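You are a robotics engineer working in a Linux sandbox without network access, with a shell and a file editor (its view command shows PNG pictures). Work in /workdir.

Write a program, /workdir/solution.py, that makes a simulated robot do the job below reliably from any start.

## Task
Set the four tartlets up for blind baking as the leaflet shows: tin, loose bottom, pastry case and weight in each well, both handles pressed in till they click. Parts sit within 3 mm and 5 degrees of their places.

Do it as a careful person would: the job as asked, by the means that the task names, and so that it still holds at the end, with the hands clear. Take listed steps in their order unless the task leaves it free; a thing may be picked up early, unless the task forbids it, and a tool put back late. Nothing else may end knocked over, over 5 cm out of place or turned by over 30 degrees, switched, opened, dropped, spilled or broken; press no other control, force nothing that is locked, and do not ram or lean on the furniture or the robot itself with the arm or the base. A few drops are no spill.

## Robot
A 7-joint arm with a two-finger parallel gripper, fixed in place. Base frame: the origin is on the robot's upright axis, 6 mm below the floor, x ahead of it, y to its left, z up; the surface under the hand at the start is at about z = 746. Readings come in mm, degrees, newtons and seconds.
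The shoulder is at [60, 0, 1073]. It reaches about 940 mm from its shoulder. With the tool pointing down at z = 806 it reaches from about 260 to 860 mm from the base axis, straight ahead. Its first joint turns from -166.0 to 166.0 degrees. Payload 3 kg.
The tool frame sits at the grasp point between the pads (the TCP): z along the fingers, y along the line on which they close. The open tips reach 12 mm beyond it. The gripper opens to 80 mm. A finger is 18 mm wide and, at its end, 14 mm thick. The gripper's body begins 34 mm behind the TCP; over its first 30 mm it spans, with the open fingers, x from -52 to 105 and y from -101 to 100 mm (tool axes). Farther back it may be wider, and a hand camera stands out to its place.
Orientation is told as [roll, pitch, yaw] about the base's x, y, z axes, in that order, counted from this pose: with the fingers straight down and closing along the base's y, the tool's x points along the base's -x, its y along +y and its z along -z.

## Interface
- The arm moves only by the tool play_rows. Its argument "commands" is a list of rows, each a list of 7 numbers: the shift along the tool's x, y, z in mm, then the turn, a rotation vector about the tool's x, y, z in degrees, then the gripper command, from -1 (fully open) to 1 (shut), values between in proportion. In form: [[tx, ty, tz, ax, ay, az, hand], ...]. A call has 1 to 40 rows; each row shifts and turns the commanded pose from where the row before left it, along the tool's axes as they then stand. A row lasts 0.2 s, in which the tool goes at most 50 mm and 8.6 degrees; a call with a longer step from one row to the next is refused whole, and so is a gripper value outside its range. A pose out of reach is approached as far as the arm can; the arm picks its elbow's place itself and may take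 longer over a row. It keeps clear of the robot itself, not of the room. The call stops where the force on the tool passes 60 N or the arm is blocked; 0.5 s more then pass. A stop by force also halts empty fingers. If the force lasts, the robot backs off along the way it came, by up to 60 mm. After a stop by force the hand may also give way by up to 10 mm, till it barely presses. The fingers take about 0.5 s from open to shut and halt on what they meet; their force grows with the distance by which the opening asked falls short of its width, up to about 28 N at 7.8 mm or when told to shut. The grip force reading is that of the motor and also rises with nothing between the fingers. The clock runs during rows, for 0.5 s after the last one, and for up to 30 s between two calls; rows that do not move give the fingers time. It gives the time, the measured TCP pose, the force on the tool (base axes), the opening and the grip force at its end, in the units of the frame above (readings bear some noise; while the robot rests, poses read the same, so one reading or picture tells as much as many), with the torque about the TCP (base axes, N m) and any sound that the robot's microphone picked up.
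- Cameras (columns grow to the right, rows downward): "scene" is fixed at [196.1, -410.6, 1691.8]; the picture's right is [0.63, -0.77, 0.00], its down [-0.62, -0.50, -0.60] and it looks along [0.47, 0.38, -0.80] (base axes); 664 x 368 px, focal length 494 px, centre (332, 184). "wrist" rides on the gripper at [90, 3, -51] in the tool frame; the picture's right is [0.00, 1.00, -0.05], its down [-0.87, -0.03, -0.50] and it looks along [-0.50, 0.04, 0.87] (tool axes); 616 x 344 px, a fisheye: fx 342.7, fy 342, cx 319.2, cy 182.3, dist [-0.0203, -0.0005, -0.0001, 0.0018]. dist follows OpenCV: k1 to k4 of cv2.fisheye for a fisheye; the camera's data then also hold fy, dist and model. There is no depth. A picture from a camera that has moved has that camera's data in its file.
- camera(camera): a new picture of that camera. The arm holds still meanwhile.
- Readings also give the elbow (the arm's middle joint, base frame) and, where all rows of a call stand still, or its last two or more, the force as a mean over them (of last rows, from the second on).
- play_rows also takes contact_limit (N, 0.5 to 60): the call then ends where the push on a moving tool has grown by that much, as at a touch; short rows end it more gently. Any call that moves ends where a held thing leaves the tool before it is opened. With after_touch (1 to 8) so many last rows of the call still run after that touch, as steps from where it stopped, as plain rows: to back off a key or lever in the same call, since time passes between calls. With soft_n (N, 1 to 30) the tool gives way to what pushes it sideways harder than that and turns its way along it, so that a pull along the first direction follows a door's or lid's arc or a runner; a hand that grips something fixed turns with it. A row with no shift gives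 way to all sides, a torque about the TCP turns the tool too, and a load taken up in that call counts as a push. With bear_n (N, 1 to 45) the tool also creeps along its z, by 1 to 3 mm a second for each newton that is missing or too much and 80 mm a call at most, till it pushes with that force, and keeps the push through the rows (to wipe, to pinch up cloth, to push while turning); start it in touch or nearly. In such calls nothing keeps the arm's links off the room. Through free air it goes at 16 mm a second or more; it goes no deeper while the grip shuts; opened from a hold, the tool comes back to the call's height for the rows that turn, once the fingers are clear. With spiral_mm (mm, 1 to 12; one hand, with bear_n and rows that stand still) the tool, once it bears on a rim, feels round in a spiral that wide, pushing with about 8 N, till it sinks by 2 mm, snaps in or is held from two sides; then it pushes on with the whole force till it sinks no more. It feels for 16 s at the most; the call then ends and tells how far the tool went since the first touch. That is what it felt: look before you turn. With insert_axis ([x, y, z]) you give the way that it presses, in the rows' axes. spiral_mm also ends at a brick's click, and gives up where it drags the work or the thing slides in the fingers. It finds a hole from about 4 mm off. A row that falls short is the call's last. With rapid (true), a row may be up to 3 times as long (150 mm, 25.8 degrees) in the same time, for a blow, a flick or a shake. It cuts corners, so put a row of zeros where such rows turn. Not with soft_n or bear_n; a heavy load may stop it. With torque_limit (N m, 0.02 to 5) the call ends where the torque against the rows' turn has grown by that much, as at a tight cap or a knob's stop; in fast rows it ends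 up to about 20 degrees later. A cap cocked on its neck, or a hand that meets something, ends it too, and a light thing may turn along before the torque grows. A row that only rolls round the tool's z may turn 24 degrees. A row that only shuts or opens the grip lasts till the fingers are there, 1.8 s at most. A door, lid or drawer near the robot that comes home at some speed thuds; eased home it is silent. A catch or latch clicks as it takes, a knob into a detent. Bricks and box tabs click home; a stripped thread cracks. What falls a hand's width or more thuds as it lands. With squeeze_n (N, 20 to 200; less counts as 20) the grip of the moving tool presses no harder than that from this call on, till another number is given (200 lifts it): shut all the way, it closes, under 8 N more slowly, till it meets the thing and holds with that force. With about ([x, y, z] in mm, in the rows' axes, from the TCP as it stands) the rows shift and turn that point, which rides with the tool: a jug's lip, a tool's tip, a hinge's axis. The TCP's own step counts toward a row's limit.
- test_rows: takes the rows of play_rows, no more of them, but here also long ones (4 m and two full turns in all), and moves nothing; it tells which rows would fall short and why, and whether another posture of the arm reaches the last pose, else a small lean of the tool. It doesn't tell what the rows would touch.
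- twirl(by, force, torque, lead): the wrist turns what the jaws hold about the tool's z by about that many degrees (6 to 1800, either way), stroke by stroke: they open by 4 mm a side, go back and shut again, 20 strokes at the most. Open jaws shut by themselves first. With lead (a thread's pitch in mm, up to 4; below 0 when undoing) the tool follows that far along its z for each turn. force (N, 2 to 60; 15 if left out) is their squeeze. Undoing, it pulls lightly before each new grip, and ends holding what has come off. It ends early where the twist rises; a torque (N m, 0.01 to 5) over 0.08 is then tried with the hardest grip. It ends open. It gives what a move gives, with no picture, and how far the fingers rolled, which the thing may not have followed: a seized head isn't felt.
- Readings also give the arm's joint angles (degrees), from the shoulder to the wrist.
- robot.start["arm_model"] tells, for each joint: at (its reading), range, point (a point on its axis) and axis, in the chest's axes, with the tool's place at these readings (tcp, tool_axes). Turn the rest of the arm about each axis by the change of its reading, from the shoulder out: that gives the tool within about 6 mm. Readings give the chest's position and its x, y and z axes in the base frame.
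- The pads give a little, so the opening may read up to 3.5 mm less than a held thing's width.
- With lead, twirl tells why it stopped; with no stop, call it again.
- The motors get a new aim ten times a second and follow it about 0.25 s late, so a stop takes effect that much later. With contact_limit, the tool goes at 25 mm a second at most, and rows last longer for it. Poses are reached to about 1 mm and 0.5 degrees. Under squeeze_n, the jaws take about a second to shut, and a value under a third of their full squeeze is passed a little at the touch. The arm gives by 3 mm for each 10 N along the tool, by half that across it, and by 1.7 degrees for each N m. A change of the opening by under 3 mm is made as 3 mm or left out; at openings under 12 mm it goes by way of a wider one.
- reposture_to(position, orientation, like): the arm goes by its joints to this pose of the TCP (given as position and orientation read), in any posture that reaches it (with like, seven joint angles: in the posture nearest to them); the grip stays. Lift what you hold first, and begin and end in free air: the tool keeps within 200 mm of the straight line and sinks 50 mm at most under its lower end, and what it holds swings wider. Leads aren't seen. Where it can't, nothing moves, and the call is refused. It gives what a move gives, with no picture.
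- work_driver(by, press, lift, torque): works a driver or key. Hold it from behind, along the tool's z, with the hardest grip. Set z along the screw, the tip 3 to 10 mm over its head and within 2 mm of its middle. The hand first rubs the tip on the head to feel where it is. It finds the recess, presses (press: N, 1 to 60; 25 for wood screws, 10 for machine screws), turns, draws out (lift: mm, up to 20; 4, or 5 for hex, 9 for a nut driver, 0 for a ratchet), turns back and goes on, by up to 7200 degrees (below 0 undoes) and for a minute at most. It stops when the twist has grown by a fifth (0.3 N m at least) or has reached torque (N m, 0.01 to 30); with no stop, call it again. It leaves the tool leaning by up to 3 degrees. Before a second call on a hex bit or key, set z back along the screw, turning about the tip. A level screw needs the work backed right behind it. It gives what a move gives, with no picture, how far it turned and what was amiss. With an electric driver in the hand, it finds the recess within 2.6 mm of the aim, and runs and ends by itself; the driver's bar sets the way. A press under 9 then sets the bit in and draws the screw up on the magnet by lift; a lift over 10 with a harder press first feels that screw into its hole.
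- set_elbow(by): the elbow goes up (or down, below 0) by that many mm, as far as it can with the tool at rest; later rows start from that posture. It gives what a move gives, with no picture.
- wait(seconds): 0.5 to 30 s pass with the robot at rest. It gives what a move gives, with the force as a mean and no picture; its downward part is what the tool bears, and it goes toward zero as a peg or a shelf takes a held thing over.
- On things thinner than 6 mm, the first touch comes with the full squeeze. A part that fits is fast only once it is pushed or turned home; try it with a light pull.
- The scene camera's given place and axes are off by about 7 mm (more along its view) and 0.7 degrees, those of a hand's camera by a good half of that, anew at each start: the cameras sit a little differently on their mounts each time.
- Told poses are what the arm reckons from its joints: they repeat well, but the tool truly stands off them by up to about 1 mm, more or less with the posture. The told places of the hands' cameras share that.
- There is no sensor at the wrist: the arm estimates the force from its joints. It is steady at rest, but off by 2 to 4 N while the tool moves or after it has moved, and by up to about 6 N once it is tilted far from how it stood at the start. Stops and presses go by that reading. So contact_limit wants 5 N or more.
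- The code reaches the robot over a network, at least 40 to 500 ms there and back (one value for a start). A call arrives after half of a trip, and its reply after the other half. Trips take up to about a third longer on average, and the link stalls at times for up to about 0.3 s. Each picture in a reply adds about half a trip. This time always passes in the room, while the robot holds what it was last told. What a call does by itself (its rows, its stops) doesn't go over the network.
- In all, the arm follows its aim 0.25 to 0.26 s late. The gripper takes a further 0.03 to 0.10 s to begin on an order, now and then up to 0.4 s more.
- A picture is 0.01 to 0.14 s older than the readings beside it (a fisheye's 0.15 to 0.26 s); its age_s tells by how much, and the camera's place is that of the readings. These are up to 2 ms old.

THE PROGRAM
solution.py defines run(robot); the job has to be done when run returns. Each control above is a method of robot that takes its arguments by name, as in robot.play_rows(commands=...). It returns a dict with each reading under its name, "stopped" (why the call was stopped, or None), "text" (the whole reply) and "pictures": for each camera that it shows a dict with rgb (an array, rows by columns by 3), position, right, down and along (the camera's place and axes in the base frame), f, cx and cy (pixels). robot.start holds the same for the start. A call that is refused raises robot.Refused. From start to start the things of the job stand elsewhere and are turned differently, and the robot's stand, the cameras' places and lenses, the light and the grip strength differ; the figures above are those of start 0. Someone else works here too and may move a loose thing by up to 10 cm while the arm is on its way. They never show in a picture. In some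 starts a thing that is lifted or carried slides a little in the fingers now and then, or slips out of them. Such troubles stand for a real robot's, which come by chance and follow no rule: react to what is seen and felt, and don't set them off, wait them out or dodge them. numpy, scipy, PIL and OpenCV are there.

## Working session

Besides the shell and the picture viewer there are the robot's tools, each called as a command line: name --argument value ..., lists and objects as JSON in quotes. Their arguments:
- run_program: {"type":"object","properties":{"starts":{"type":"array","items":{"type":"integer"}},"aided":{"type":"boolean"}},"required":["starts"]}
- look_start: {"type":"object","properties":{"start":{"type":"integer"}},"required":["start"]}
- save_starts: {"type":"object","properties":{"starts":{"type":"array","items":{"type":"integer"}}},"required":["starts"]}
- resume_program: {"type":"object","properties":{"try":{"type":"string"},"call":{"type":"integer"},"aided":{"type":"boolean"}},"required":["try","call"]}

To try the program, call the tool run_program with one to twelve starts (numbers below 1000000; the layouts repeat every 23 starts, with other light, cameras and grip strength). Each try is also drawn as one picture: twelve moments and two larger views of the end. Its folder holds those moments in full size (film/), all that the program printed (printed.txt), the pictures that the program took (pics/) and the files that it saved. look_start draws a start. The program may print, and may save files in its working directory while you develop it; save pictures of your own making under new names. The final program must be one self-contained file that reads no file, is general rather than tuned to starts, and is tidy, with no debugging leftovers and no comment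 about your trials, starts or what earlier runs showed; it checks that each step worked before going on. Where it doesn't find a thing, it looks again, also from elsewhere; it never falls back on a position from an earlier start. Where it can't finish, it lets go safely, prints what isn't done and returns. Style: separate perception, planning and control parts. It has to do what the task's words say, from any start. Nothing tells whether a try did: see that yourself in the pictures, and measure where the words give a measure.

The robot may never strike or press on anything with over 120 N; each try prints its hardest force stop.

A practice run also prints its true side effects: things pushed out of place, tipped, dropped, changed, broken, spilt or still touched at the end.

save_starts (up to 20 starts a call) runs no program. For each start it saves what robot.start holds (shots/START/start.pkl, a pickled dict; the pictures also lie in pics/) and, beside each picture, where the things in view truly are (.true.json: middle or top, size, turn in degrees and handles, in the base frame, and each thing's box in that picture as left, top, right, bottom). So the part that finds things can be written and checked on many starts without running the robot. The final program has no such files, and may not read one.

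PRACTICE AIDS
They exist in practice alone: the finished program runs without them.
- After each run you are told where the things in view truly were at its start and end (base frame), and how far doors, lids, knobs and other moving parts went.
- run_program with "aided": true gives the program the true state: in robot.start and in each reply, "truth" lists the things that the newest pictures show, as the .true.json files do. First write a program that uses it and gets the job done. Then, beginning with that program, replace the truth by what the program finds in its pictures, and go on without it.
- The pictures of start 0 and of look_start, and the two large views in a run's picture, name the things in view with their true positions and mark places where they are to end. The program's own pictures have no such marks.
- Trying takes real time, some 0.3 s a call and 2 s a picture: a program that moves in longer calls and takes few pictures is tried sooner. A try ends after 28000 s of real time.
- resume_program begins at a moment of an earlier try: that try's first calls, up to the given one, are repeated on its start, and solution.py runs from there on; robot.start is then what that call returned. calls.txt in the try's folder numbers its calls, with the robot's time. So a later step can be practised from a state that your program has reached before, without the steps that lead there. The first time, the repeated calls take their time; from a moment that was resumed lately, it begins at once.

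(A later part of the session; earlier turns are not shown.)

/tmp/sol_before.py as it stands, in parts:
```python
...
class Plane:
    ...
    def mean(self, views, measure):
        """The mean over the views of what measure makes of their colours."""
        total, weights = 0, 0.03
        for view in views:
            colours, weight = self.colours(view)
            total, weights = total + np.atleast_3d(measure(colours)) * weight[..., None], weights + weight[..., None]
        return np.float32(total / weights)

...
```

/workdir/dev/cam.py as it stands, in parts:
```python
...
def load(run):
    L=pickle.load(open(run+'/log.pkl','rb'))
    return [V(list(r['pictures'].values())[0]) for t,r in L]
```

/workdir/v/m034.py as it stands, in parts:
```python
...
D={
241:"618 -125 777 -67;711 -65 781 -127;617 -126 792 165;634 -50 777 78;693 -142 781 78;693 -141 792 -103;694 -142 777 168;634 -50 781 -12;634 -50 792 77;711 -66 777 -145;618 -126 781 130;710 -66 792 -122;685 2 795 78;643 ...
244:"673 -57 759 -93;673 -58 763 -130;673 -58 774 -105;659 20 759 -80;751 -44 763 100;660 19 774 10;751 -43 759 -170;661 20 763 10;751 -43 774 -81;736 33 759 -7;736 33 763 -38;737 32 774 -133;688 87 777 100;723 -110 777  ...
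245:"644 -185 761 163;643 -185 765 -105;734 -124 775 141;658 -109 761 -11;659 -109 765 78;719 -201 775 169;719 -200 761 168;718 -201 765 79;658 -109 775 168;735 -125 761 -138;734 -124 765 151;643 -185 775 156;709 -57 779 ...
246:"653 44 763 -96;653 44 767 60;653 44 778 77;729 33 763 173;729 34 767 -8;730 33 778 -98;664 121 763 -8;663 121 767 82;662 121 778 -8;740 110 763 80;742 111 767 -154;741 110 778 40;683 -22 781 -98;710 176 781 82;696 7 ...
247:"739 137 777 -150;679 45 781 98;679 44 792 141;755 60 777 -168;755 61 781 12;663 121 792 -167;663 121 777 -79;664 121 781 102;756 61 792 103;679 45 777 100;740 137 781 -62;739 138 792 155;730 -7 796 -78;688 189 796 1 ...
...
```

```bash
cd /workdir; sed -n '/^class Job/,$p' solution.py
```

```text
class Job:
    """Works through the leaflet's steps."""

    STEPS = ["tin", "bottom", "case", "weight", "handle"]
    MOST_TRIES = 14
    CARRY_HEIGHT, PASTRY_SQUEEZES = 33.0, (3.2, 3.2, 4.0, 4.8)
    GUIDING_PRESS, HARDEST_PRESS = 11.0, 50.0

    def __init__(self, robot):
        self.arm = Arm(robot)
        self.bench = Bench(self.arm, ArmModel(robot.start))
        self.parked, self.failures = collections.Counter(), collections.Counter()
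        self.failed_picks, self.lost = [], None

    def run(self):
        """Goes on until a last look finds everything in place, or until many tries in a row have led nowhere."""
        bench = self.bench
        bench.survey()
        fewest, tries = len(self.undone()), 0
        while tries < self.MOST_TRIES:
            try:
                self.recover()
                if tries in (6, 10):
                    bench.recount()
                if not self.undone():
                    bench.review(bench.tray.pose[:3, 3], 110)
                    if not self.undone():
                        return
                self.advance()
            except Setback as setback:
                print(f"Trying again: {setback}.")
            left = len(self.undone())
            fewest, tries = min(left, fewest), 0 if left < fewest else tries + 1

    def undone(self):
        if not self.bench.finder:
            return ["the whole job"]
        return ([f"{slot.kind.name} not in place" for slot in self.bench.open_slots()]
                + ["handle not clicked in" for _ in self.bench.unpressed()])

    def advance(self):
        """Clears away what lies askew on the tray, or else does the next thing that the leaflet asks for."""
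        bench, slots = self.bench, self.bench.open_slots()
        family = min((slot.kind.family for slot in slots), key=self.STEPS.index, default="handle")
        strays = [part for part in bench.loose() if bench.tray.is_under(part.cloud, -6).any()]
        due = [part for part in bench.loose() if part.kind.family == family]
        if strays:
            part = max(strays, key=lambda part: part.cloud[:, 2].max() - 3 * self.failures[part])
        elif family == "handle" and bench.unpressed():
            return self.press_in(bench.unpressed()[0])
        elif due:
            # Square parts go first, as their grip needs more room.
            part = min(due, key=lambda part: (self.failures[part], not self.parked[part], part.kind.form != "square",
                                              level_distance(part.middle, bench.tray.pose[:3, 3])))
        else:
            return self.look_further()
        slots = [slot for slot in slots if slot.kind is part.kind and slot.kind.family == family]
        under = [slot for slot in slots if level_distance(bench.tray.seat(slot)[:3, 3], part.middle) < 10]
        self.failures[part] += 1
        if family == "bottom" and under:
            remedy = self.tamp if self.failures[part] % 2 else self.push_up
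            remedy(part, under[0])
        elif part.kind.family == "bottom" and bench.tin_round(part) and self.failures[part] > 1:
            self.tip_out(part)
        elif family in ("tin", "case") and self.failures[part] > 1 and bench.arm_model.spare_reach(part.middle) < 30:
            self.draw_near(part)
        else:
            self.transfer(part, slots)
            self.failures[part] -= 1

    def look_further(self):
        """Searches for what is missing. A bottom that has slipped and is nowhere to be seen may lie on another one."""
        bench, lost = self.bench, self.lost
        bench.recount()
        bottoms = [part for part in bench.seating().values() if part.kind.family == "bottom"]
        if lost and lost.kind.family == "bottom" and lost.kind in bench.missing() and bottoms:
            self.tip_out(min(bottoms, key=lambda part: level_distance(part.middle, lost.middle)))

    # ---- choosing how

    def seat_goals(self, part, slots):
        seats = [self.bench.tray.seat(slot) for slot in slots]
        return [(seat @ symmetry, level_distance(seat[:3, 3], part.middle) / 100)
                for seat in seats for symmetry in part.kind.turns(15)]

    def parking_goals(self, part):
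        """Where a part may wait. A handle has to lie so that it can be taken by a leg and stood up."""
        bench, planner = self.bench, self.bench.planner(part)
        free = [top for top in bench.pedestals
                if all(level_distance(top, other.middle) > 40 for other in bench.others(part))]
        goals = planner.parking_goals(part.kind, free)
        if part.kind.family != "handle":
            return goals
        seats = self.seat_goals(part, [slot for slot in bench.open_slots() if slot.kind is part.kind])
        onward = [planner.plan(Thing(part.kind, goal), seats, True, self.arm.pose) for goal, _ in goals[::2]]
        return [(goal, cost + onward[k // 2].cost) for k, (goal, cost) in enumerate(goals) if onward[k // 2]]

    def plan(self, part, slots):
        """A plan that takes a part to a slot, or else to where that gets easier; and which of the two it does."""
        planner, start = self.bench.planner(part), self.arm.pose
        direct = slots and planner.plan(part, self.seat_goals(part, slots), True, start, self.failed_picks)
        patience = -40 if part.kind.family == "handle" and abs(part.pose[2, 1]) < 0.995 else 20 * self.parked[part]
        if direct and direct.cost < 15 + patience:
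            return direct, True
        parking = planner.plan(part, self.parking_goals(part), False, start, self.failed_picks)
        if direct and (not parking or direct.cost < parking.cost + 10 + patience):
            return direct, True
        if not parking:
            raise self.bench.trouble(part.middle, f"there is no room to take the {part.kind.name}")
        return parking, False

    # ---- moving parts

    def transfer(self, part, slots):
        plan, direct = self.approach(part, slots)
        self.take(part, plan)
        if direct:
            self.insert(part, slots)
        else:
            self.park(part)

    def approach(self, part, slots):
        """Brings the open hand over a part and checks that the part is where the plan takes it to be."""
        arm, bench, views = self.arm, self.bench, []
        for _ in range(3):
            (plan, direct), planned = self.plan(part, slots), part.pose
            arm.opening = plan.opening
            self.failed_picks.append(plan.pick)
            if part.pose[2, 2] < 0.998 and not views:
                twist = lean_and_twist(inverse(bench.tray.board) @ plan.pick)[1]
                views = bench.look_at(part.middle, (0, 0, 190), (twist, twist - 40, twist + 40))
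            bench.travel(Planner.above(plan.pick, Planner.HOVER))
            self.failed_picks.pop()
            views.append(arm.look())
            if not bench.confirm(part, views):
                break
            strangers = len(bench.strangers)
            bench.note_strangers(views[-1], plan.pick[:3, 3])
            if part.is_at(planned, 4, 6) and len(bench.strangers) == strangers:
                return plan._replace(pick=part.pose @ inverse(planned) @ plan.pick), direct
        raise bench.trouble(part.middle, f"the {part.kind.name} isn't where it was")

    def closings(self, part, width):
        """The openings to try for a grip. Pastry is only pinched lightly, and may turn if it is taken askew."""
        if part.kind.family != "case":
            return [max(0.0, width - 20)]
        slack = max(0.0, width - grips_for(part.kind, True)[0].width)
        return width - np.linspace(0, slack, int(slack / 3) + 1) - self.PASTRY_SQUEEZES[:self.failures[part]][-1]

    def take(self, part, plan):
        """Grips a part and lifts it. For low things the fingers feel for the ground."""
        arm, bench, width = self.arm, self.bench, plan.grip.width
        tips = apply(plan.pick, box_points(finger_boxes(width), 2))
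        self.failed_picks.append(plan.pick)
        arm.settle(Planner.above(plan.pick, 25))
        if (tips[:, 2] - bench.tray.ground(tips)).min() < 1.7:
            arm.feel(Planner.above(plan.pick, 5))
            arm.lower(Planner.above(plan.pick, -4), 1)
        else:
            arm.feel(plan.pick)
        arrived = arm.pose[2, 3] < plan.pick[2, 3] + 3.3
        if not (arrived and arm.grip(self.closings(part, width)) and -14 < arm.width - width < 6):
            arm.set_opening(plan.opening)
            raise bench.trouble(part.middle, f"the {part.kind.name} wasn't gripped")
        self.failed_picks.pop()
        pose = Thing(part.kind, plan.pick @ inverse(plan.grip.pose)).nearest_like(part.pose)
        held = inverse(arm.pose) @ pose
        held[1, 3] = (inverse(plan.pick) @ pose)[1, 3]
        bench.load, bench.grip = part, plan.grip._replace(pose=inverse(held))
        arm.move(self.carrying(arm.pose), 12)

    def carrying(self, tool):
        """A pose raised until the load would pass over whatever lies on the board."""
        lowest = Thing(self.bench.load.kind, tool @ inverse(self.bench.grip.pose)).cloud[:, 2].min()
        return Planner.above(tool, max(18.0, self.bench.tray.board[2, 3] + self.CARRY_HEIGHT - lowest))

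    def check_hold(self):
        if not self.arm.holds():
            raise Setback(f"the {self.bench.load.kind.name} slipped out")

    def best_place(self, goals):
        """The best of some goals for the load as it is held, and the tool's pose for letting go there."""
        bench = self.bench
        places = list(bench.planner(bench.load).places(bench.load.kind, bench.grip, goals))
        if not places:
            raise Setback(f"there is no room to put the {bench.load.kind.name} down")
        return min(places, key=lambda place: place[0] + gap_between(self.arm.pose, place[2])[1] / 200)[1:]

    def bring_over(self, goals):
        """Carries the load over the best of some goals and sees how it sits in the fingers; gives goal and view."""
        for _ in range(4):
            self.check_hold()
            goal, tool = self.best_place(goals)
            self.bench.travel(self.carrying(tool))
            self.check_hold()
            view = self.arm.look()
            if self.bench.see_load(view):
                return goal, view
        raise Setback(f"the {self.bench.load.kind.name} keeps sliding")

    def lower_onto(self, goal, tries, press=0.0):
        """Lowers the load onto a goal, if need be with a press; tells how much too high it ends."""
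        _, tool = self.best_place([(self.bench.load.nearest_like(goal), 0)])
        self.arm.settle(Planner.above(tool, 16), 1.0)
        self.check_hold()
        if self.arm.lower(tool, tries) > 2.5 and press:
            self.arm.press(press, tool[2, 3] + 2)
        return self.arm.pose[2, 3] - tool[2, 3]

    def insert(self, part, slots):
        """Lowers the load into a slot. If it catches, it is seen to again; a handle is then tried a little aside."""
        bench, clicks, is_handle = self.bench, self.arm.clicks, part.kind.family == "handle"
        for aside in (0, 2, -2, 0, 4, -4) if is_handle else (0, 0):
            before = bench.tray.pose
            goal, view = self.bring_over(self.seat_goals(part, slots))
            slots = [min(slots, key=lambda slot: level_distance(bench.tray.seat(slot)[:3, 3], goal[:3, 3]))]
            if not bench.track_tray([view]):
                raise bench.trouble(goal[:3, 3], "the tray isn't where it was")
            goal = bench.tray.pose @ inverse(before) @ goal
            if self.lower_onto(goal @ pose_of(aside * Y), *((1, self.GUIDING_PRESS) if is_handle else (4,))) < 2.5:
                if part.kind.family == "bottom":
                    self.arm.shed(bench.grip.width)
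                self.let_go(goal)
                if part not in bench.seating().values():
                    bench.doubts = [part.middle]
                if self.arm.clicks > clicks:
                    bench.clicked.add(part)
                return
            self.arm.move(self.carrying(self.arm.pose), 12)
        raise bench.trouble(goal[:3, 3], f"the {part.kind.name} doesn't go in")

    def park(self, part):
        bench = self.bench
        for _ in range(3):
            strangers = len(bench.strangers)
            goal, view = self.bring_over(self.parking_goals(part))
            bench.note_strangers(view, goal[:3, 3])
            if len(bench.strangers) == strangers:
                break
        self.lower_onto(goal, 1)
        self.let_go(goal)
        self.parked[part] += 1

    def let_go(self, goal):
        """Opens the fingers a little, draws them off, and checks that the part has stayed at its goal."""
        arm, bench, part = self.arm, self.bench, self.bench.load
        arm.set_opening(release_opening(bench.grip.width))
        bench.load, part.pose = None, goal
        if arm.pose[2, 2] > -0.6:
            arm.move(arm.pose @ pose_of(-30 * Z))
        arm.move(Planner.above(arm.pose, Planner.HOVER))
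        if not bench.confirm(part, [arm.look()]):
            bench.doubts.append(part.middle)

    # ---- pulling and pressing

    def draw_near(self, part):
        """Slides a tin or case that lies at the edge of the arm's reach a little closer."""
        arm, bench = self.arm, self.bench
        tool, inward = bench.planner(part).hook(part), bench.arm_model.inward(part.middle)
        if tool is None:
            raise bench.trouble(part.middle, f"the {part.kind.name} is out of reach")
        arm.opening = 0.0
        bench.travel(shifted(tool, Planner.HOVER * Z))
        arm.settle(shifted(tool, 12 * Z))
        arm.feel(tool)
        arm.feel(shifted(tool, 45 * inward), 10)
        arm.move(shifted(arm.pose, Planner.HOVER * Z))
        part.pose = shifted(part.pose, 40 * inward)
        bench.doubts.append(part.middle)
        self.failures[part] = 0

    def tamp(self, bottom, slot):
        """Rubs lightly on a loose bottom that has caught in its tin, so that it slides down flat."""
        arm, seat = self.arm, self.bench.tray.seat(slot)
        tool = self.bench.fingertips_over(seat[:3, 3] + 12 * Z, range(-90, 91, 30), bottom)
        twist = turn_vector(bottom.nearest_like(seat)[:3, :3] @ bottom.pose[:3, :3].T)[2]
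        arm.lower(shifted(tool, -14 * Z), 2)
        shift = np.clip(seat[:3, 3] - bottom.middle, -2, 2) * [1, 1, 0] - 2 * Z
        arm.move(pose_of(arm.pose[:3, 3] + shift, turn(np.clip(twist, -20, 20) * Z) @ arm.pose[:3, :3]))
        arm.move(shifted(arm.pose, 50 * Z))
        self.bench.doubts.append(bottom.middle)

    def push_up(self, bottom, slot):
        """Frees a loose bottom whose edge has caught in its tin's hole, by dipping the tin over a pedestal."""
        well, tin = self.bench.tin_round(Thing(bottom.kind, self.bench.tray.seat(slot)))
        self.take(tin, self.approach(tin, [well])[0])
        bottom.pose = self.bench.tray.seat(slot)
        goal, _ = self.bring_over([(shifted(top, -7 * Z), cost) for top, cost in self.parking_goals(bottom)])
        self.lower_onto(goal, 1)
        self.arm.move(self.carrying(self.arm.pose), 4)
        self.insert(tin, [well])
        self.bench.doubts.append(bottom.middle)

    def tip_out(self, bottom):
        """Empties the tin in which a loose bottom lies onto the board, and puts the tin back."""
        arm, bench = self.arm, self.bench
        well, tin = bench.tin_round(bottom)
        bench.parts.remove(bottom)
        planner = bench.planner(tin)
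        goals = planner.tipping_goals(tin.kind)
        plan = planner.plan(tin, goals, False, arm.pose, self.failed_picks)
        if not plan:
            raise bench.trouble(tin.middle, f"there is no room to empty the {tin.kind.name}")
        arm.opening = plan.opening
        bench.travel(Planner.above(plan.pick, Planner.HOVER))
        self.take(tin, plan)
        bench.doubts.append(planner.free_patch())
        _, tipped = self.best_place(goals)
        bench.travel(pose_of(tipped[:3, 3], arm.pose[:3, :3]))
        bench.travel(tipped)
        self.insert(tin, [well])

    def press_in(self, handle):
        """Presses on the middle of a handle's bar until it clicks."""
        arm, clicks = self.arm, self.arm.clicks
        slot = next(slot for slot, part in self.bench.seating().items() if part is handle)
        top = apply(self.bench.tray.seat(slot), handle.kind.shape.cloud[:, 2].max() * Z)
        tool = self.bench.fingertips_over(top, (0, 90, -90), handle)
        arm.lower(shifted(tool, -5 * Z), 1)
        arm.press(self.HARDEST_PRESS, tool[2, 3] - 3.5)
        arm.move(shifted(arm.pose, 70 * Z))
        if arm.clicks == clicks:
            raise self.bench.trouble(handle.middle, "the handle didn't click")
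        self.bench.clicked.add(handle)

    # ---- getting out of trouble

    def free_hand(self):
        """Puts down what is still held, by feel if need be; forgets a part that has slipped out; and lifts the hand."""
        arm, bench, part = self.arm, self.bench, self.bench.load
        if part and arm.holds():
            with contextlib.suppress(Setback):
                self.park(part)
        if bench.load and arm.holds():
            arm.feel(shifted(arm.pose, (bench.tray.board[2, 3] + TABLE_TOP - arm.pose[2, 3]) * Z))
            self.let_go(arm.pose @ inverse(bench.grip.pose))
        elif bench.load:
            bench.follow_load()
            bench.parts.remove(part)
            bench.doubts.append(part.middle)
            bench.load, self.lost = None, part
            arm.set_opening(release_opening(bench.grip.width))
        if arm.pose[2, 3] < bench.tray.board[2, 3] + 55:
            arm.feel(Planner.above(arm.pose, 35))

    def recover(self):
        self.free_hand()
        if self.arm.winding > 85:
            self.withdraw()
            self.arm.unwind()
        while self.bench.doubts:
            self.bench.review(self.bench.doubts.pop())

    def withdraw(self):
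        if self.bench.finder:
            self.free_hand()
            self.bench.travel(self.bench.planner().room.hub)


def run(robot):
    job = Job(robot)
    for stage in (job.run, job.withdraw):
        try:
            stage()
        except Setback as reason:
            print(f"Stopped: {reason}.")
    print("Not done: " + "; ".join(job.undone()) + "." if job.undone() else "Done.")
```

```bash
cd /workdir; sed -n '/^class Arm:/,/^class Bench/p' solution.py; ls runs/034_start241/pics | head -8; awk '{printf "%s:%s:%s ", $1,$2,substr($4,1,1)} END{print ""}' runs/034_start241/calls.txt | fold -w 220
```

```text
class Arm:
    """Moves the robot. Every move is counted from the measured pose, so errors don't add up."""

    TOUCH = 7.0

    def __init__(self, robot):
        self.robot, self.reply, self.calibration = robot, robot.start, Calibration()
        self.opening, self.clicks = self.width, 0
        self.told_camera = inverse(self.pose) @ self.view(robot.start).told

    @property
    def pose(self):
        axes = Rotation.from_euler("xyz", self.reply["orientation"], degrees=True).as_matrix()
        return pose_of(self.reply["position"], axes @ FINGERS_DOWN)

    @property
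    def width(self):
        return self.reply["grip_width"]

    @property
    def force(self):
        return np.array(self.reply["wrist_force"])

    @property
    def winding(self):
        """How far the upper arm is turned about itself."""
        return abs(self.reply["joint angles"][2])

    @property
    def camera(self):
        return self.told_camera @ self.calibration.mount

    def view(self, reply):
        return View(reply["pictures"]["wrist"], self.pose, self.width, self.calibration)

    def note(self, reply):
        self.reply = reply
        self.clicks += bool(re.search(r"heard.*(snap|click)", reply["text"]))

    def look(self):
        """A new view. A picture is older than its readings, so the arm has to come to rest first."""
        self.note(self.robot.wait(seconds=0.5))
        return self.view(self.robot.camera(camera="wrist"))

    def play(self, poses, **options):
        hand = float(np.clip(1 - self.opening / 40, -1, 1))
        steps = [inverse(a) @ b for a, b in itertools.pairwise([self.pose, *poses])]
        rows = [[*step[:3, 3].tolist(), *turn_vector(step[:3, :3]).tolist(), hand] for step in steps]
        try:
            self.note(self.robot.play_rows(commands=rows, **options))
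        except self.robot.Refused as refusal:
            raise Setback(f"a move was refused ({refusal})") from refusal

    def holds(self):
        """Whether something is between the fingers. A light grip hardly shows, so a low reading is taken again."""
        for _ in range(4):
            if self.reply["grasp_force"] > 0.45:
                return self.width > 3
            self.play([self.pose])
        return False

    def follow(self, poses, **options):
        """Goes through poses, one a row; tells whether it got to the end. A light grip may be reported lost in error."""
        alarms = 0
        while poses:
            poses = [*poses_between(self.pose, poses[0], 48, 8.4), *poses[1:]]
            self.play(poses[:40], **options)
            alarm = re.search(r"row (\d+).*left the tool", self.reply["stopped"] or "")
            if self.reply["stopped"] and not (alarm and self.holds() and alarms < 10):
                return False
            poses, alarms = (poses[int(alarm[1]) - 1:], alarms + 1) if alarm else (poses[40:], alarms)
        return True

    def move(self, target, step=40):
        return self.follow(poses_between(self.pose, target, step, 8))

    def feel(self, target, step=40):
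        """Moves slowly and stops at a touch."""
        self.follow(poses_between(self.pose, target, step, 8), contact_limit=self.TOUCH)

    def settle(self, target, within=1.3):
        """Moves to a near pose and corrects what is left over."""
        for _ in range(3):
            distance, angle = gap_between(self.pose, target)
            if distance > within or angle > 0.7 * within:
                self.feel(target)
        if max(gap_between(self.pose, target)) > 3:
            raise Setback("the hand fell short of a pose")

    def lower(self, target, tries=4):
        """Feels its way down to a pose, going on from where slopes lead it; tells how much too high it ends."""
        for _ in range(tries):
            before = self.pose[2, 3]
            self.feel(target, 2.5)
            left = self.pose[2, 3] - target[2, 3]
            if left < 1.5 or before - self.pose[2, 3] < 0.3:
                break
            target = shifted(self.pose, -left * Z)
        return left

    def unwind(self):
        """Takes up the same pose with the elbow over the line from shoulder to wrist. The hand has to be in free air."""
        position, orientation, (*_, elbow, _, wrist, roll) = map(self.reply.get, ("position", "orientation", "joint angles"))
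        like = [float(heading(position)), 20, 0, elbow, 0, wrist, roll]
        with contextlib.suppress(self.robot.Refused):
            self.note(self.robot.reposture_to(position=position, orientation=orientation, like=like))

    def raise_elbow(self, top):
        """Brings the elbow back to its highest place if it has strayed far from there."""
        if np.linalg.norm(top - self.reply["elbow"]) > 90:
            with contextlib.suppress(self.robot.Refused):
                self.note(self.robot.set_elbow(by=float(abs(top[2] - self.reply["elbow"][2]))))

    def set_opening(self, opening):
        self.opening = opening
        self.play([self.pose])

    def grip(self, openings):
        """Closes to one opening after another until something is held. Jaws that overshoot get time to come back."""
        for opening in openings:
            self.set_opening(opening)
            if self.width < opening - 1:
                self.play([self.pose] * 3)
            if self.holds():
                return True
        return False

    def shed(self, width):
        """Lets a thin part drop. It may cling to a pad, so it is pinched and freed until the fingers meet nothing."""
        for _ in range(20):
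            self.set_opening(release_opening(width))
            self.set_opening(width - 10)
            if self.width < width - 6:
                return
        raise Setback("a part clings to a finger")

    def press(self, most, lowest):
        """Presses down with a growing force, yielding sideways, until something clicks or a height is reached."""
        clicks, at_rest, stalls = self.clicks, self.force, 0
        for _ in range(30):
            push = self.force - at_rest
            stalls += push[2] > most
            if self.clicks > clicks or self.pose[2, 3] < lowest or stalls > 3:
                break
            if not self.move(shifted(self.pose, [*np.clip(0.15 * push[:2], -1, 1), 0 if push[2] > most else -2])):
                break


# ======================================================================================================
# The job
# ======================================================================================================

class Bench:
000_scene.json
000_scene.png
000_wrist.json
000_wrist.png
005_wrist.json
005_wrist.png
008_wrist.json
008_wrist.png
1:1.3:p 2:4.5:p 3:5.7:w 4:6.0:c 5:8.0:p 6:9.2:w 7:9.5:c 8:11.5:p 9:12.8:w 10:13.0:c 11:15.1:p 12:16.4:w 13:16.7:c 14:18.8:p 15:20.1:w 16:20.4:c 17:22.3:p 18:24.1:r 19:25.4:w 20:25.7:c 21:26.9:p 22:29.0:p 23:30.3:w 24:30.
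6:c 25:32.8:p 26:34.0:w 27:34.3:c 28:36.5:p 29:37.8:w 30:38.0:c 31:40.2:p 32:41.5:w 33:41.8:c 34:43.9:p 35:45.2:w 36:45.5:c 37:48.9:p 38:50.7:r 39:52.0:w 40:52.2:c 41:54.3:p 42:55.6:w 43:55.9:c 44:59.2:p 45:60.5:w 46:60.
7:c 47:63.3:p 48:64.6:w 49:64.9:c 50:67.0:p 51:69.5:p 52:70.8:w 53:71.1:c 54:76.3:p 55:77.6:w 56:77.9:c 57:81.2:p 58:82.5:w 59:82.8:c 60:84.9:p 61:86.2:w 62:86.5:c 63:89.4:p 64:90.7:w 65:91.0:c 66:94.7:p 67:96.0:w 68:96.
3:c 69:98.6:p 70:99.9:w 71:100.2:c 72:103.0:p 73:104.8:p 74:107.0:p 75:108.1:p 76:112.0:p 77:113.2:w 78:113.5:c 79:115.8:p 80:117.1:w 81:117.4:c 82:119.6:p 83:120.9:w 84:121.1:c 85:124.3:p 86:125.6:w 87:125.9:c 88:129.0:
p 89:130.3:w 90:130.6:c 91:132.7:p 92:134.0:w 93:134.3:c 94:136.8:p 95:138.1:w 96:138.4:c 97:158.2:p 98:159.4:w 99:159.7:c 100:161.8:p 101:163.6:p 102:164.8:p 103:166.4:p 104:168.8:p 105:170.0:w 106:170.3:c 107:172.2:p 1
08:174.4:p 109:175.6:p 110:176.8:p 111:178.1:w 112:178.4:c 113:181.8:p 114:183.0:w 115:183.3:c 116:185.1:p 117:186.9:p 118:188.1:p 119:189.7:p 120:193.2:p 121:194.5:w 122:194.8:c 123:196.6:p 124:198.7:p 125:199.9:p 126:2
01.1:p 127:202.4:w 128:202.7:c 129:205.1:p 130:206.4:w 131:206.6:c 132:208.4:p 133:210.2:p 134:211.4:p 135:213.0:p 136:215.8:p 137:217.1:w 138:217.4:c 139:219.3:p 140:221.5:p 141:222.7:p 142:223.9:p 143:225.2:w 144:225.4
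:c 145:229.4:p 146:230.7:w 147:230.9:c 148:235.9:p 149:237.2:w 150:237.4:c 151:241.1:p 152:242.4:w 153:242.7:c 154:245.1:p 155:246.4:w 156:246.6:c 157:251.6:p 158:252.8:w 159:253.1:c 160:256.7:p 161:258.0:w 162:258.3:c 1
63:260.9:p 164:262.2:w 165:262.4:c 166:265.2:p 167:266.5:w 168:266.8:c 169:268.6:p 170:270.4:p 171:271.6:p 172:273.2:p 173:275.2:p 174:276.5:w 175:276.8:c 176:278.6:p 177:280.8:p 178:282.3:p 179:283.5:p 180:284.8:w 181:2
85.0:c 182:288.1:p 183:289.3:w 184:289.6:c 185:291.4:p 186:293.1:p 187:294.3:p 188:295.7:p 189:298.0:p 190:299.0:p 191:300.0:p 192:301.1:p 193:302.1:p 194:303.1:p 195:304.0:p 196:305.0:p 197:306.0:p 198:307.0:p 199:308.0
:p 200:309.0:p 201:310.0:p 202:311.1:p 203:313.3:p 204:318.0:p 205:319.3:w 206:319.6:c 207:322.3:p 208:323.6:w 209:323.9:c 210:326.7:p 211:328.0:w 212:328.2:c 213:332.3:p 214:333.6:w 215:333.9:c 216:336.5:p 217:337.8:w 2
18:338.1:c 219:340.9:p 220:342.2:w 221:342.4:c 222:353.3:p 223:354.6:w 224:354.9:c 225:356.7:p 226:358.5:p 227:359.7:p 228:360.9:p 229:362.6:p 230:363.9:w 231:364.2:c 232:365.7:p 233:367.9:p 234:369.1:p 235:370.3:p 236:3
71.5:w 237:371.8:c 238:373.7:p 239:374.9:w 240:375.2:c 241:377.0:p 242:378.8:p 243:380.0:p 244:381.4:p 245:384.3:p 246:385.6:w 247:385.9:c 248:387.2:p 249:389.4:p 250:390.6:p 251:391.8:p 252:393.0:p 253:394.2:p 254:395.4
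:w 255:395.7:c 256:399.2:p 257:400.5:w 258:400.8:c 259:402.6:p 260:404.3:p 261:405.5:p 262:406.9:p 263:410.7:p 264:412.0:w 265:412.3:c 266:413.6:p 267:415.8:p 268:416.9:p 269:418.1:p 270:419.3:p 271:420.5:p 272:421.8:w 2
73:422.1:c 274:427.0:p 275:428.3:w 276:428.6:c 277:430.4:p 278:432.2:p 279:433.4:p 280:434.8:p 281:439.8:p 282:441.1:w 283:441.4:c 284:443.6:p 285:444.6:p 286:446.7:p 287:447.9:p 288:448.9:p 289:450.1:p 290:451.4:p 291:4
52.7:w 292:453.0:c 293:457.0:p 294:458.3:w 295:458.6:c 296:460.5:p 297:462.4:p 298:463.5:p 299:464.9:p 300:469.2:p 301:470.5:w 302:470.7:c 303:472.1:p 304:474.3:p 305:475.8:p 306:477.0:p 307:478.0:p 308:479.3:p 309:480.6
:w 310:480.9:c 311:483.9:p 312:485.2:w 313:485.5:c 314:487.2:p 315:489.0:p 316:490.2:p 317:491.8:p 318:494.4:p 319:495.7:w 320:496.0:c 321:497.6:p 322:499.8:p 323:501.0:p 324:502.3:p 325:503.6:w 326:503.9:c 327:506.8:p 3
28:508.1:w 329:508.4:c 330:510.2:p 331:512.0:p 332:513.2:p 333:514.6:p 334:516.2:p 335:519.9:p 336:521.2:w 337:521.5:c 338:523.1:p 339:525.3:p 340:526.3:p 341:527.5:p 342:528.8:w 343:529.0:c 344:532.3:p 345:533.6:w 346:5
33.9:c 347:535.7:p 348:537.5:p 349:538.7:p 350:540.2:p 351:542.8:p 352:544.0:w 353:544.3:c 354:545.9:p 355:548.1:p 356:549.1:p 357:550.3:p 358:551.6:w 359:551.9:c 360:555.0:p 361:556.3:w 362:556.6:c 363:558.4:p 364:560.2
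:p 365:561.5:p 366:563.1:p 367:566.0:p 368:567.3:w 369:567.5:c 370:569.1:p 371:571.3:p 372:572.5:p 373:573.6:p 374:574.9:w 375:575.2:c 376:578.1:p 377:579.4:w 378:579.7:c 379:581.5:p 380:583.2:p 381:584.4:p 382:586.0:p 3
83:589.0:p 384:590.2:w 385:590.5:c 386:592.1:p 387:594.3:p 388:595.3:p 389:596.5:p 390:597.8:w 391:598.0:c 392:602.5:p 393:603.8:w 394:604.1:c 395:606.5:p 396:607.8:w 397:608.1:c 398:609.9:p 399:611.7:p 400:612.9:p 401:6
14.7:p 402:619.0:p 403:620.2:w 404:620.5:c 405:622.2:p 406:624.4:p 407:625.6:p 408:626.8:p 409:628.0:w 410:628.3:c 411:631.9:p 412:633.1:w 413:633.4:c 414:635.5:p 415:637.2:p 416:638.4:p 417:640.2:p 418:643.8:p 419:645.1
:w 420:645.4:c 421:646.9:p 422:649.1:p 423:650.3:p 424:651.5:p 425:652.7:w 426:653.0:c 427:660.5:p 428:661.8:w 429:662.0:c 430:664.5:p 431:665.8:w 432:666.0:c 433:667.9:p 434:669.6:p 435:670.8:p 436:672.6:p 437:678.3:p 4
38:679.6:w 439:679.9:c 440:681.4:p 441:683.6:p 442:684.8:p 443:686.0:p 444:687.2:w 445:687.5:c 446:692.0:p 447:693.3:w 448:693.6:c 449:696.0:p 450:697.3:w 451:697.6:c 452:699.4:p 453:701.2:p 454:702.4:p 455:703.9:p 456:7
11.0:p 457:712.2:w 458:712.5:c 459:714.5:p 460:716.7:p 461:717.9:p 462:719.1:p 463:720.4:w 464:720.7:c 465:723.1:p 466:725.9:p 467:727.1:w 468:727.4:c 469:730.3:p 470:731.6:w 471:731.9:c 472:733.7:p 473:735.2:p 474:737.0
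:p 475:738.2:p 476:739.8:p 477:744.2:p 478:745.5:w 479:745.8:c 480:747.7:p 481:749.5:p 482:750.5:p 483:751.5:p 484:752.5:p 485:753.5:p 486:754.7:p 487:755.6:p 488:756.8:p 489:758.1:w 490:758.4:c 491:761.3:p 492:763.1:p 4
93:765.0:p 494:766.0:p 495:767.0:p 496:768.0:p 497:769.0:p 498:770.0:p 499:771.0:p 500:771.9:p 501:772.9:p 502:773.9:p 503:774.9:p 504:775.9:p 505:777.1:p 506:779.9:s 507:787.3:p 508:788.5:w 509:788.8:c 510:791.6:p 511:7
92.9:w 512:793.2:c 513:795.0:p 514:796.8:p 515:798.0:p 516:799.6:p 517:807.1:p 518:808.4:w 519:808.7:c 520:810.8:p 521:811.8:p 522:814.0:p 523:815.2:p 524:816.3:p 525:817.6:w 526:817.9:c 527:820.3:p 528:823.1:p 529:824.4
:w 530:824.7:c 531:828.7:p 532:830.0:w 533:830.3:c 534:832.1:p 535:833.7:p 536:835.5:p 537:836.7:p 538:838.3:p 539:842.7:p 540:844.0:w 541:844.3:c 542:846.1:p 543:848.0:p 544:849.0:p 545:850.0:p 546:851.0:p 547:852.0:p 5
48:853.1:p 549:854.1:p 550:855.3:p 551:856.6:w 552:856.9:c 553:859.8:p 554:861.5:p 555:863.4:p 556:864.4:p 557:865.4:p 558:866.4:p 559:867.4:p 560:868.4:p 561:869.4:p 562:870.4:p 563:871.4:p 564:872.3:p 565:873.3:p 566:8
74.3:p 567:875.6:p 568:878.3:p 569:879.6:w 570:879.9:c 571:882.7:p 572:884.0:w 573:884.3:c 574:887.1:p 575:888.4:w 576:888.7:c 577:892.8:p 
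```

View /workdir/runs/034_start252/film.png

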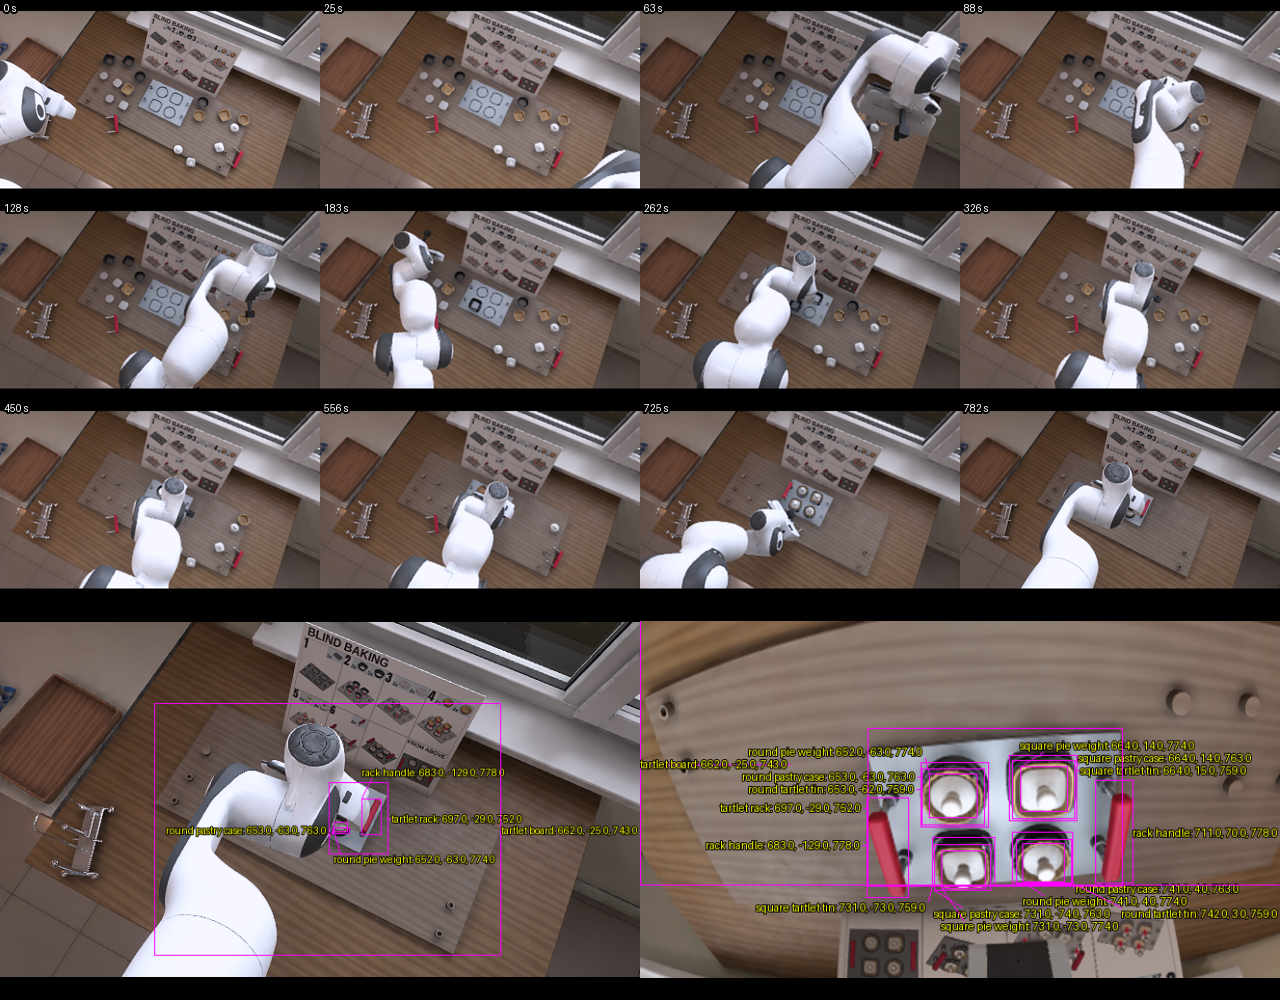

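```bash
cd /workdir; cmp solution.py dev/solution_034.py && cat > solution.py <<'EOF'
def run(robot):
    print(robot.start["stopped"]); print(robot.start["text"][:900])
EOF
python3 - <<'EOF'
import glob,cv2,numpy as np
fs=sorted(glob.glob('/workdir/runs/034_start241/pics/*_wrist.png'))
sel=[f for f in fs if 178<=int(f.split('/')[-1][:3])<=240]
print([f.split('/')[-1][:3] for f in sel])
ims=[]
for f in sel[:12]:
    im=cv2.resize(cv2.imread(f),(462,258)); cv2.putText(im,f.split('/')[-1][:3],(5,20),0,0.7,(0,255,255),2); ims.append(im)
while len(ims)%3: ims.append(0*ims[0])
cv2.imwrite('/workdir/v/s241.png',np.vstack([np.hstack(ims[i:i+3]) for i in range(0,len(ims),3)]))
EOF
sed -n '/def seating/,/def open_slots/p' dev/solution_034.py
```

```text
['180', '183', '186', '190', '193', '196', '200', '207', '214', '217']
    def seating(self):
        """The slots that are filled, each with its part. A part counts only if those under it are in place too.

        A seat leaves little play, so a part that has been seen in it counts until it is clearly out.
        """
        def play(part):
            return (4.5, 10) if part in self.seated or part.kind.family == "handle" else (2.5, 4)

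        filled = {}
        for slot in self.tray.slots:
            under = [other for other in self.tray.slots if other.place == slot.place and other.kind.seat < slot.kind.seat]
            if all(other in filled for other in under):
                filled.update((slot, part) for part in self.others(self.load)
                              if part.kind is slot.kind and part.is_at(self.tray.seat(slot), *play(part)))
        self.seated = set(filled.values())
        return filled

    def loose(self):
        seated = self.seating().values()
        return [part for part in self.parts if part not in seated]

    def tin_round(self, part):
        """The slot and the seated tin in which a part lies, or None."""
        return next(((slot, tin) for slot, tin in self.seating().items()
                     if tin.kind.family == "tin" and level_distance(tin.middle, part.middle) < 10), None)

    def open_slots(self):
```

resume_program --try "034_start241" --call 189

```text
start 241: the program ran to its end; ended at 298 s after 0 calls; force stops 0; side effects: none; picture: runs/035_start241/film.png
truly, at the start (base frame, mm): round tartlet tin middle [699.0, -266.0, 770.0], turned -85.0 degrees; round tin bottom middle [597.0, 97.0, 773.0], turned 84.0 degrees; round pastry case middle [664.0, 89.0, 771.0], turned -130.0 degrees; round pie weight middle [530.0, -353.0, 778.0], turned 161.0 degrees; square tartlet tin middle [760.0, 63.0, 770.0], turned 32.0 degrees; square tin bottom middle [727.0, 254.0, 773.0], turned 99.0 degrees; square pastry case middle [685.0, -357.0, 771.0], turned 100.0 degrees; square pie weight middle [550.0, -496.0, 773.0], turned -64.0 degrees; square tartlet tin middle [790.0, 226.0, 770.0], turned 159.0 degrees; square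 tin bottom middle [701.0, 160.0, 773.0], turned -78.0 degrees; square pastry case middle [616.0, -383.0, 771.0], turned 2.0 degrees; square pie weight middle [469.0, -180.0, 778.0], turned 46.0 degrees; round tartlet tin middle [796.0, 132.0, 770.0], turned -150.0 degrees; round tin bottom middle [617.0, 183.0, 773.0], turned -90.0 degrees; round pastry case middle [623.0, -250.0, 771.0], turned 127.0 degrees; round pie weight middle [412.0, -470.0, 771.0], turned -145.0 degrees
truly, at the end (base frame, mm): round tartlet tin middle [619.0, -126.0, 777.0], turned -67.0 degrees; round tin bottom middle [597.0, 97.0, 773.0], turned 84.0 degrees; round pastry case middle [664.0, 89.0, 771.0], turned -130.0 degrees; round pie weight middle [530.0, -353.0, 778.0], turned 161.0 degrees; square tartlet tin middle [636.0, -50.0, 777.0], turned 78.0 degrees; square tin bottom middle [727.0, 254.0, 773.0], turned 99.0 degrees; square pastry case middle [685.0, -357.0, 771.0], turned 100.0 degrees; square pie weight middle [550.0, -496.0, 773.0], turned -64.0 degrees; square tartlet tin middle [696.0, -142.0, 777.0], turned 168.0 degrees; square tin bottom middle [676.0, 81.0, 782.0], turned -84.0 degrees; square pastry case middle [616.0, -383.0, 771.0], turned 2.0 degrees; square pie weight middle [470.0, -180.0, 778.0], turned 46.0 degrees; round tartlet tin middle [713.0, -66.0, 777.0], turned -145.0 degrees; round tin bottom middle [617.0, 183.0, 773.0], turned -90.0 degrees; round pastry case middle [623.0, -250.0, 771.0], turned 127.0 degrees; round pie weight middle [412.0, -470.0, 771.0], turned -145.0 degrees
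stopped in row 5: the held thing left the tool; the commanded pose is now the measured one
t: 298.0
position: [665.8, 48.4, 814.5]
orientation: [0.0, -0.2, -90.5]
wrist_force: [-1.8, 1.6, -1.2]
torque: [-0.33, -0.19, -0.02]
grip_width: 21.2
grasp_force: 0.0
joint angles: [0.2, 32.4, 4.4, 114.1, -4.6, 33.6, 98.2]
elbow: [299.0, 7.0, 1296.0]
joints allow a turn about the tool's z of: [60.0, -340.0]
chest position: [-0.0, 0.0, 1072.8]
chest axes: [[1.0, -0.0001, 0.0], [0.0001, 1.0, 0.0], [0.0, 0.0, 1.0]]
stopped in row 5: the held thing left the tool; the commanded pose is now the measured one
```

```bash
cd /workdir; cp dev/solution_034.py solution.py; cmp solution.py runs/034_start241/solution.py && echo restored
```

```text
restored
```

View /workdir/v/s241.png

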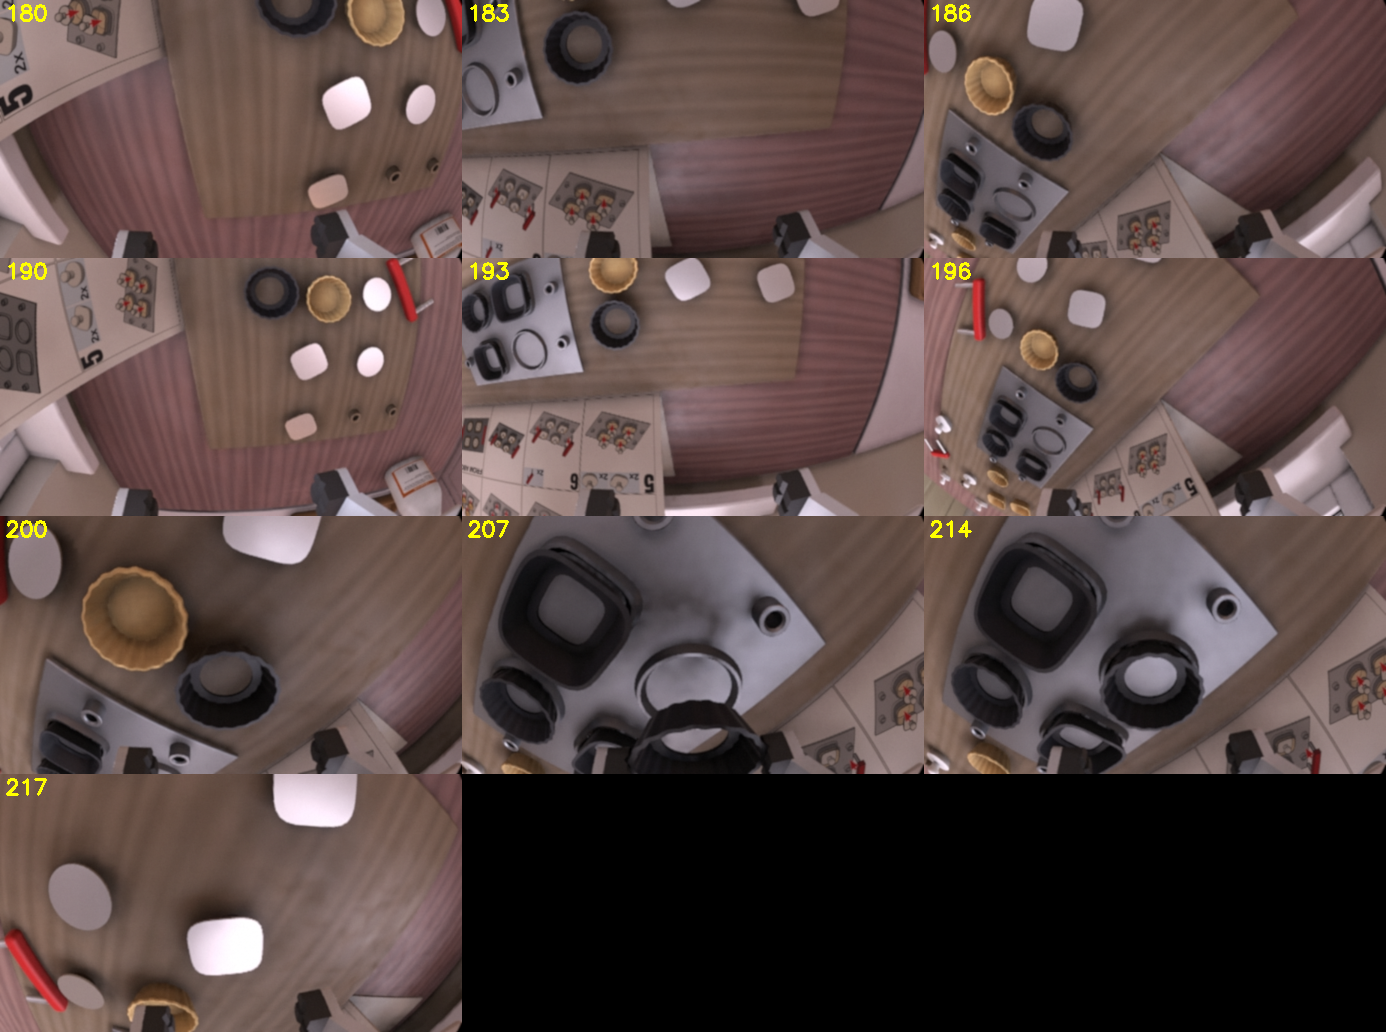

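```bash
cd /workdir; python3 - <<'EOF'
import glob,cv2,numpy as np
ims=[]
for d in sorted(glob.glob('runs/034_start*')):
    fs=sorted(glob.glob(d+'/pics/*_wrist.png'))
    cams=[int(l.split()[0]) for l in open(d+'/calls.txt') if 'camera' in l]
    pick=None
    for k,f in enumerate(fs):
        if k<40: continue
        im=cv2.imread(f); h=cv2.cvtColor(im[255:340,240:370],cv2.COLOR_BGR2HSV)
        m=((h[...,0]>8)&(h[...,0]<30)&(h[...,1]>115)).mean()
        t=cv2.cvtColor(im[130:230,220:400],cv2.COLOR_BGR2HSV)
        if m>0.6 and (t[...,1]<70).mean()>0.55: pick=k; break
    print(d,pick,len(fs),len(cams),cams[pick-3] if pick else None)
    im=cv2.resize(cv2.imread(fs[pick-2]),(462,258)); cv2.putText(im,d[-3:],(5,20),0,0.7,(0,255,255),2); ims.append(im)
cv2.imwrite('v/b034.png',np.vstack([np.hstack(ims[i:i+3]) for i in range(0,12,3)]))
EOF
```

```text
runs/034_start241 72 116 115 310
runs/034_start244 56 98 97 236
runs/034_start245 None 98 97 NoneTraceback (most recent call last):
  File "<stdin>", line 14, in <module>
TypeError: unsupported operand type(s) for -: 'NoneType' and 'int'
```

View /workdir/v/b034.png

```text
The path /workdir/v/b034.png does not exist. Please provide a valid path.
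```

```bash
cd /workdir; cat runs/034_start245/pics/005_wrist.json | head -c 600; echo; cat > v/b034.py <<'EOF'
import glob,cv2,json,numpy as np,io,contextlib
with contextlib.redirect_stdout(io.StringIO()): exec(open('v/m034.py').read())
rows=[]
for s,t in D.items():
    a=np.array([[float(x) for x in r.split()] for r in t.split(';')]); wells=a[[0,3,6,9],:3].copy(); wells[:,2]-=6
    fs=sorted(glob.glob(f'runs/034_start{s}/pics/*_wrist.png')); seq=[]
    for f in fs:
        j=json.load(open(f[:-4]+'.json')); R=np.array([j['right'],j['down'],j['along']]); p=(wells-j['position'])@R.T
        # the tool's place from the camera's
        Rt=np.array([[0,1,-.05],[-.87,-.03,-.5],[-.5,.04,.87]]); tcp=np.array(j['position'])-R.T@Rt@np.array([90,3,-51.])
        d=np.linalg.norm((wells-tcp)[:,:2],axis=1)
        if d.min()<22 and tcp[2]-wells[0,2]<110: seq.append((f,d.argmin(),p,j))
    # pairs (held, let go) per placement: tins first, then bottoms
    groups=[]
    for e in seq:
        if groups and fs.index(e[0])-fs.index(groups[-1][-1][0])==1 and groups[-1][-1][1]==e[1]: groups[-1].append(e)
        else: groups.append([e])
    groups=[g for g in groups if len(g)>1]
    print(s,[int(g[-1][1]) for g in groups])
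    tiles=[]
    for g in groups[4:8]:
        f,w,p,j=g[-1]; q=p[w]; r=np.hypot(*q[:2]); th=np.arctan2(r,q[2]); uv=np.array([j['cx'],j['cy']])+j['f']*th*q[:2]/r
        tiles.append(cv2.getRectSubPix(cv2.imread(f),(160,160),tuple(map(float,uv))))
    im=np.hstack(tiles); cv2.putText(im,str(s),(3,16),0,0.55,(0,255,255),2); rows.append(im)
cv2.imwrite('v/b034.png',np.vstack([np.hstack(rows[i:i+2]) for i in range(0,12,2)]))
EOF
python3 v/b034.py
```

```text
{"position": [300.2, 479.9, 1214.2], "right": [-0.03, 0.9995, -0.0051], "down": [0.9858, 0.0304, 0.1656], "along": [0.1656, -0.0, -0.9862], "f": 310.2, "cx": 317.5, "cy": 170.2, "fy": 309.5, "dist": [-0.0192, 0.0156, -0.0007, 0.0008], "model": "fisheye", "age_s": 0.229}
241 [1, 2, 0, 3, 1, 2, 3, 0, 2, 1, 0, 3, 1, 2, 0, 3]
244 [1, 2, 0, 3, 1, 2, 3, 0, 2, 1, 3, 0, 2, 1, 0, 3]
245 [1, 2, 0, 3, 1, 2, 3, 0, 1, 2, 3, 0, 2, 1, 0, 3]
246 [2, 1, 0, 3, 2, 1, 0, 3, 1, 2, 0, 3, 2, 1, 0, 3]
247 [1, 2, 0, 3, 2, 1, 0, 3, 1, 2, 0, 3, 1, 2, 3, 0]
248 [2, 1, 0, 3, 1, 2, 3, 0, 1, 3, 1, 2, 0, 3]
249 [1, 2, 0, 3, 1, 2, 0, 3, 1, 2, 3, 0, 2, 1, 1, 3, 0]
250 [2, 1, 3, 0, 2, 1, 3, 0, 1, 2, 0, 3, 1, 2, 0, 3]
251 [2, 1, 0, 3, 1, 2, 0, 3, 1, 2, 3, 0, 2, 1, 3, 0]
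252 [1, 2, 3, 0, 1, 2, 3, 0, 1, 2, 0, 3, 3]
253 [2, 1, 0, 3, 2, 1, 0, 3, 2, 1, 3, 0, 2, 1, 3, 0]
254 [1, 2, 0, 3, 2, 1, 0, 3, 1, 2, 0, 3, 2, 1, 3, 0]
```

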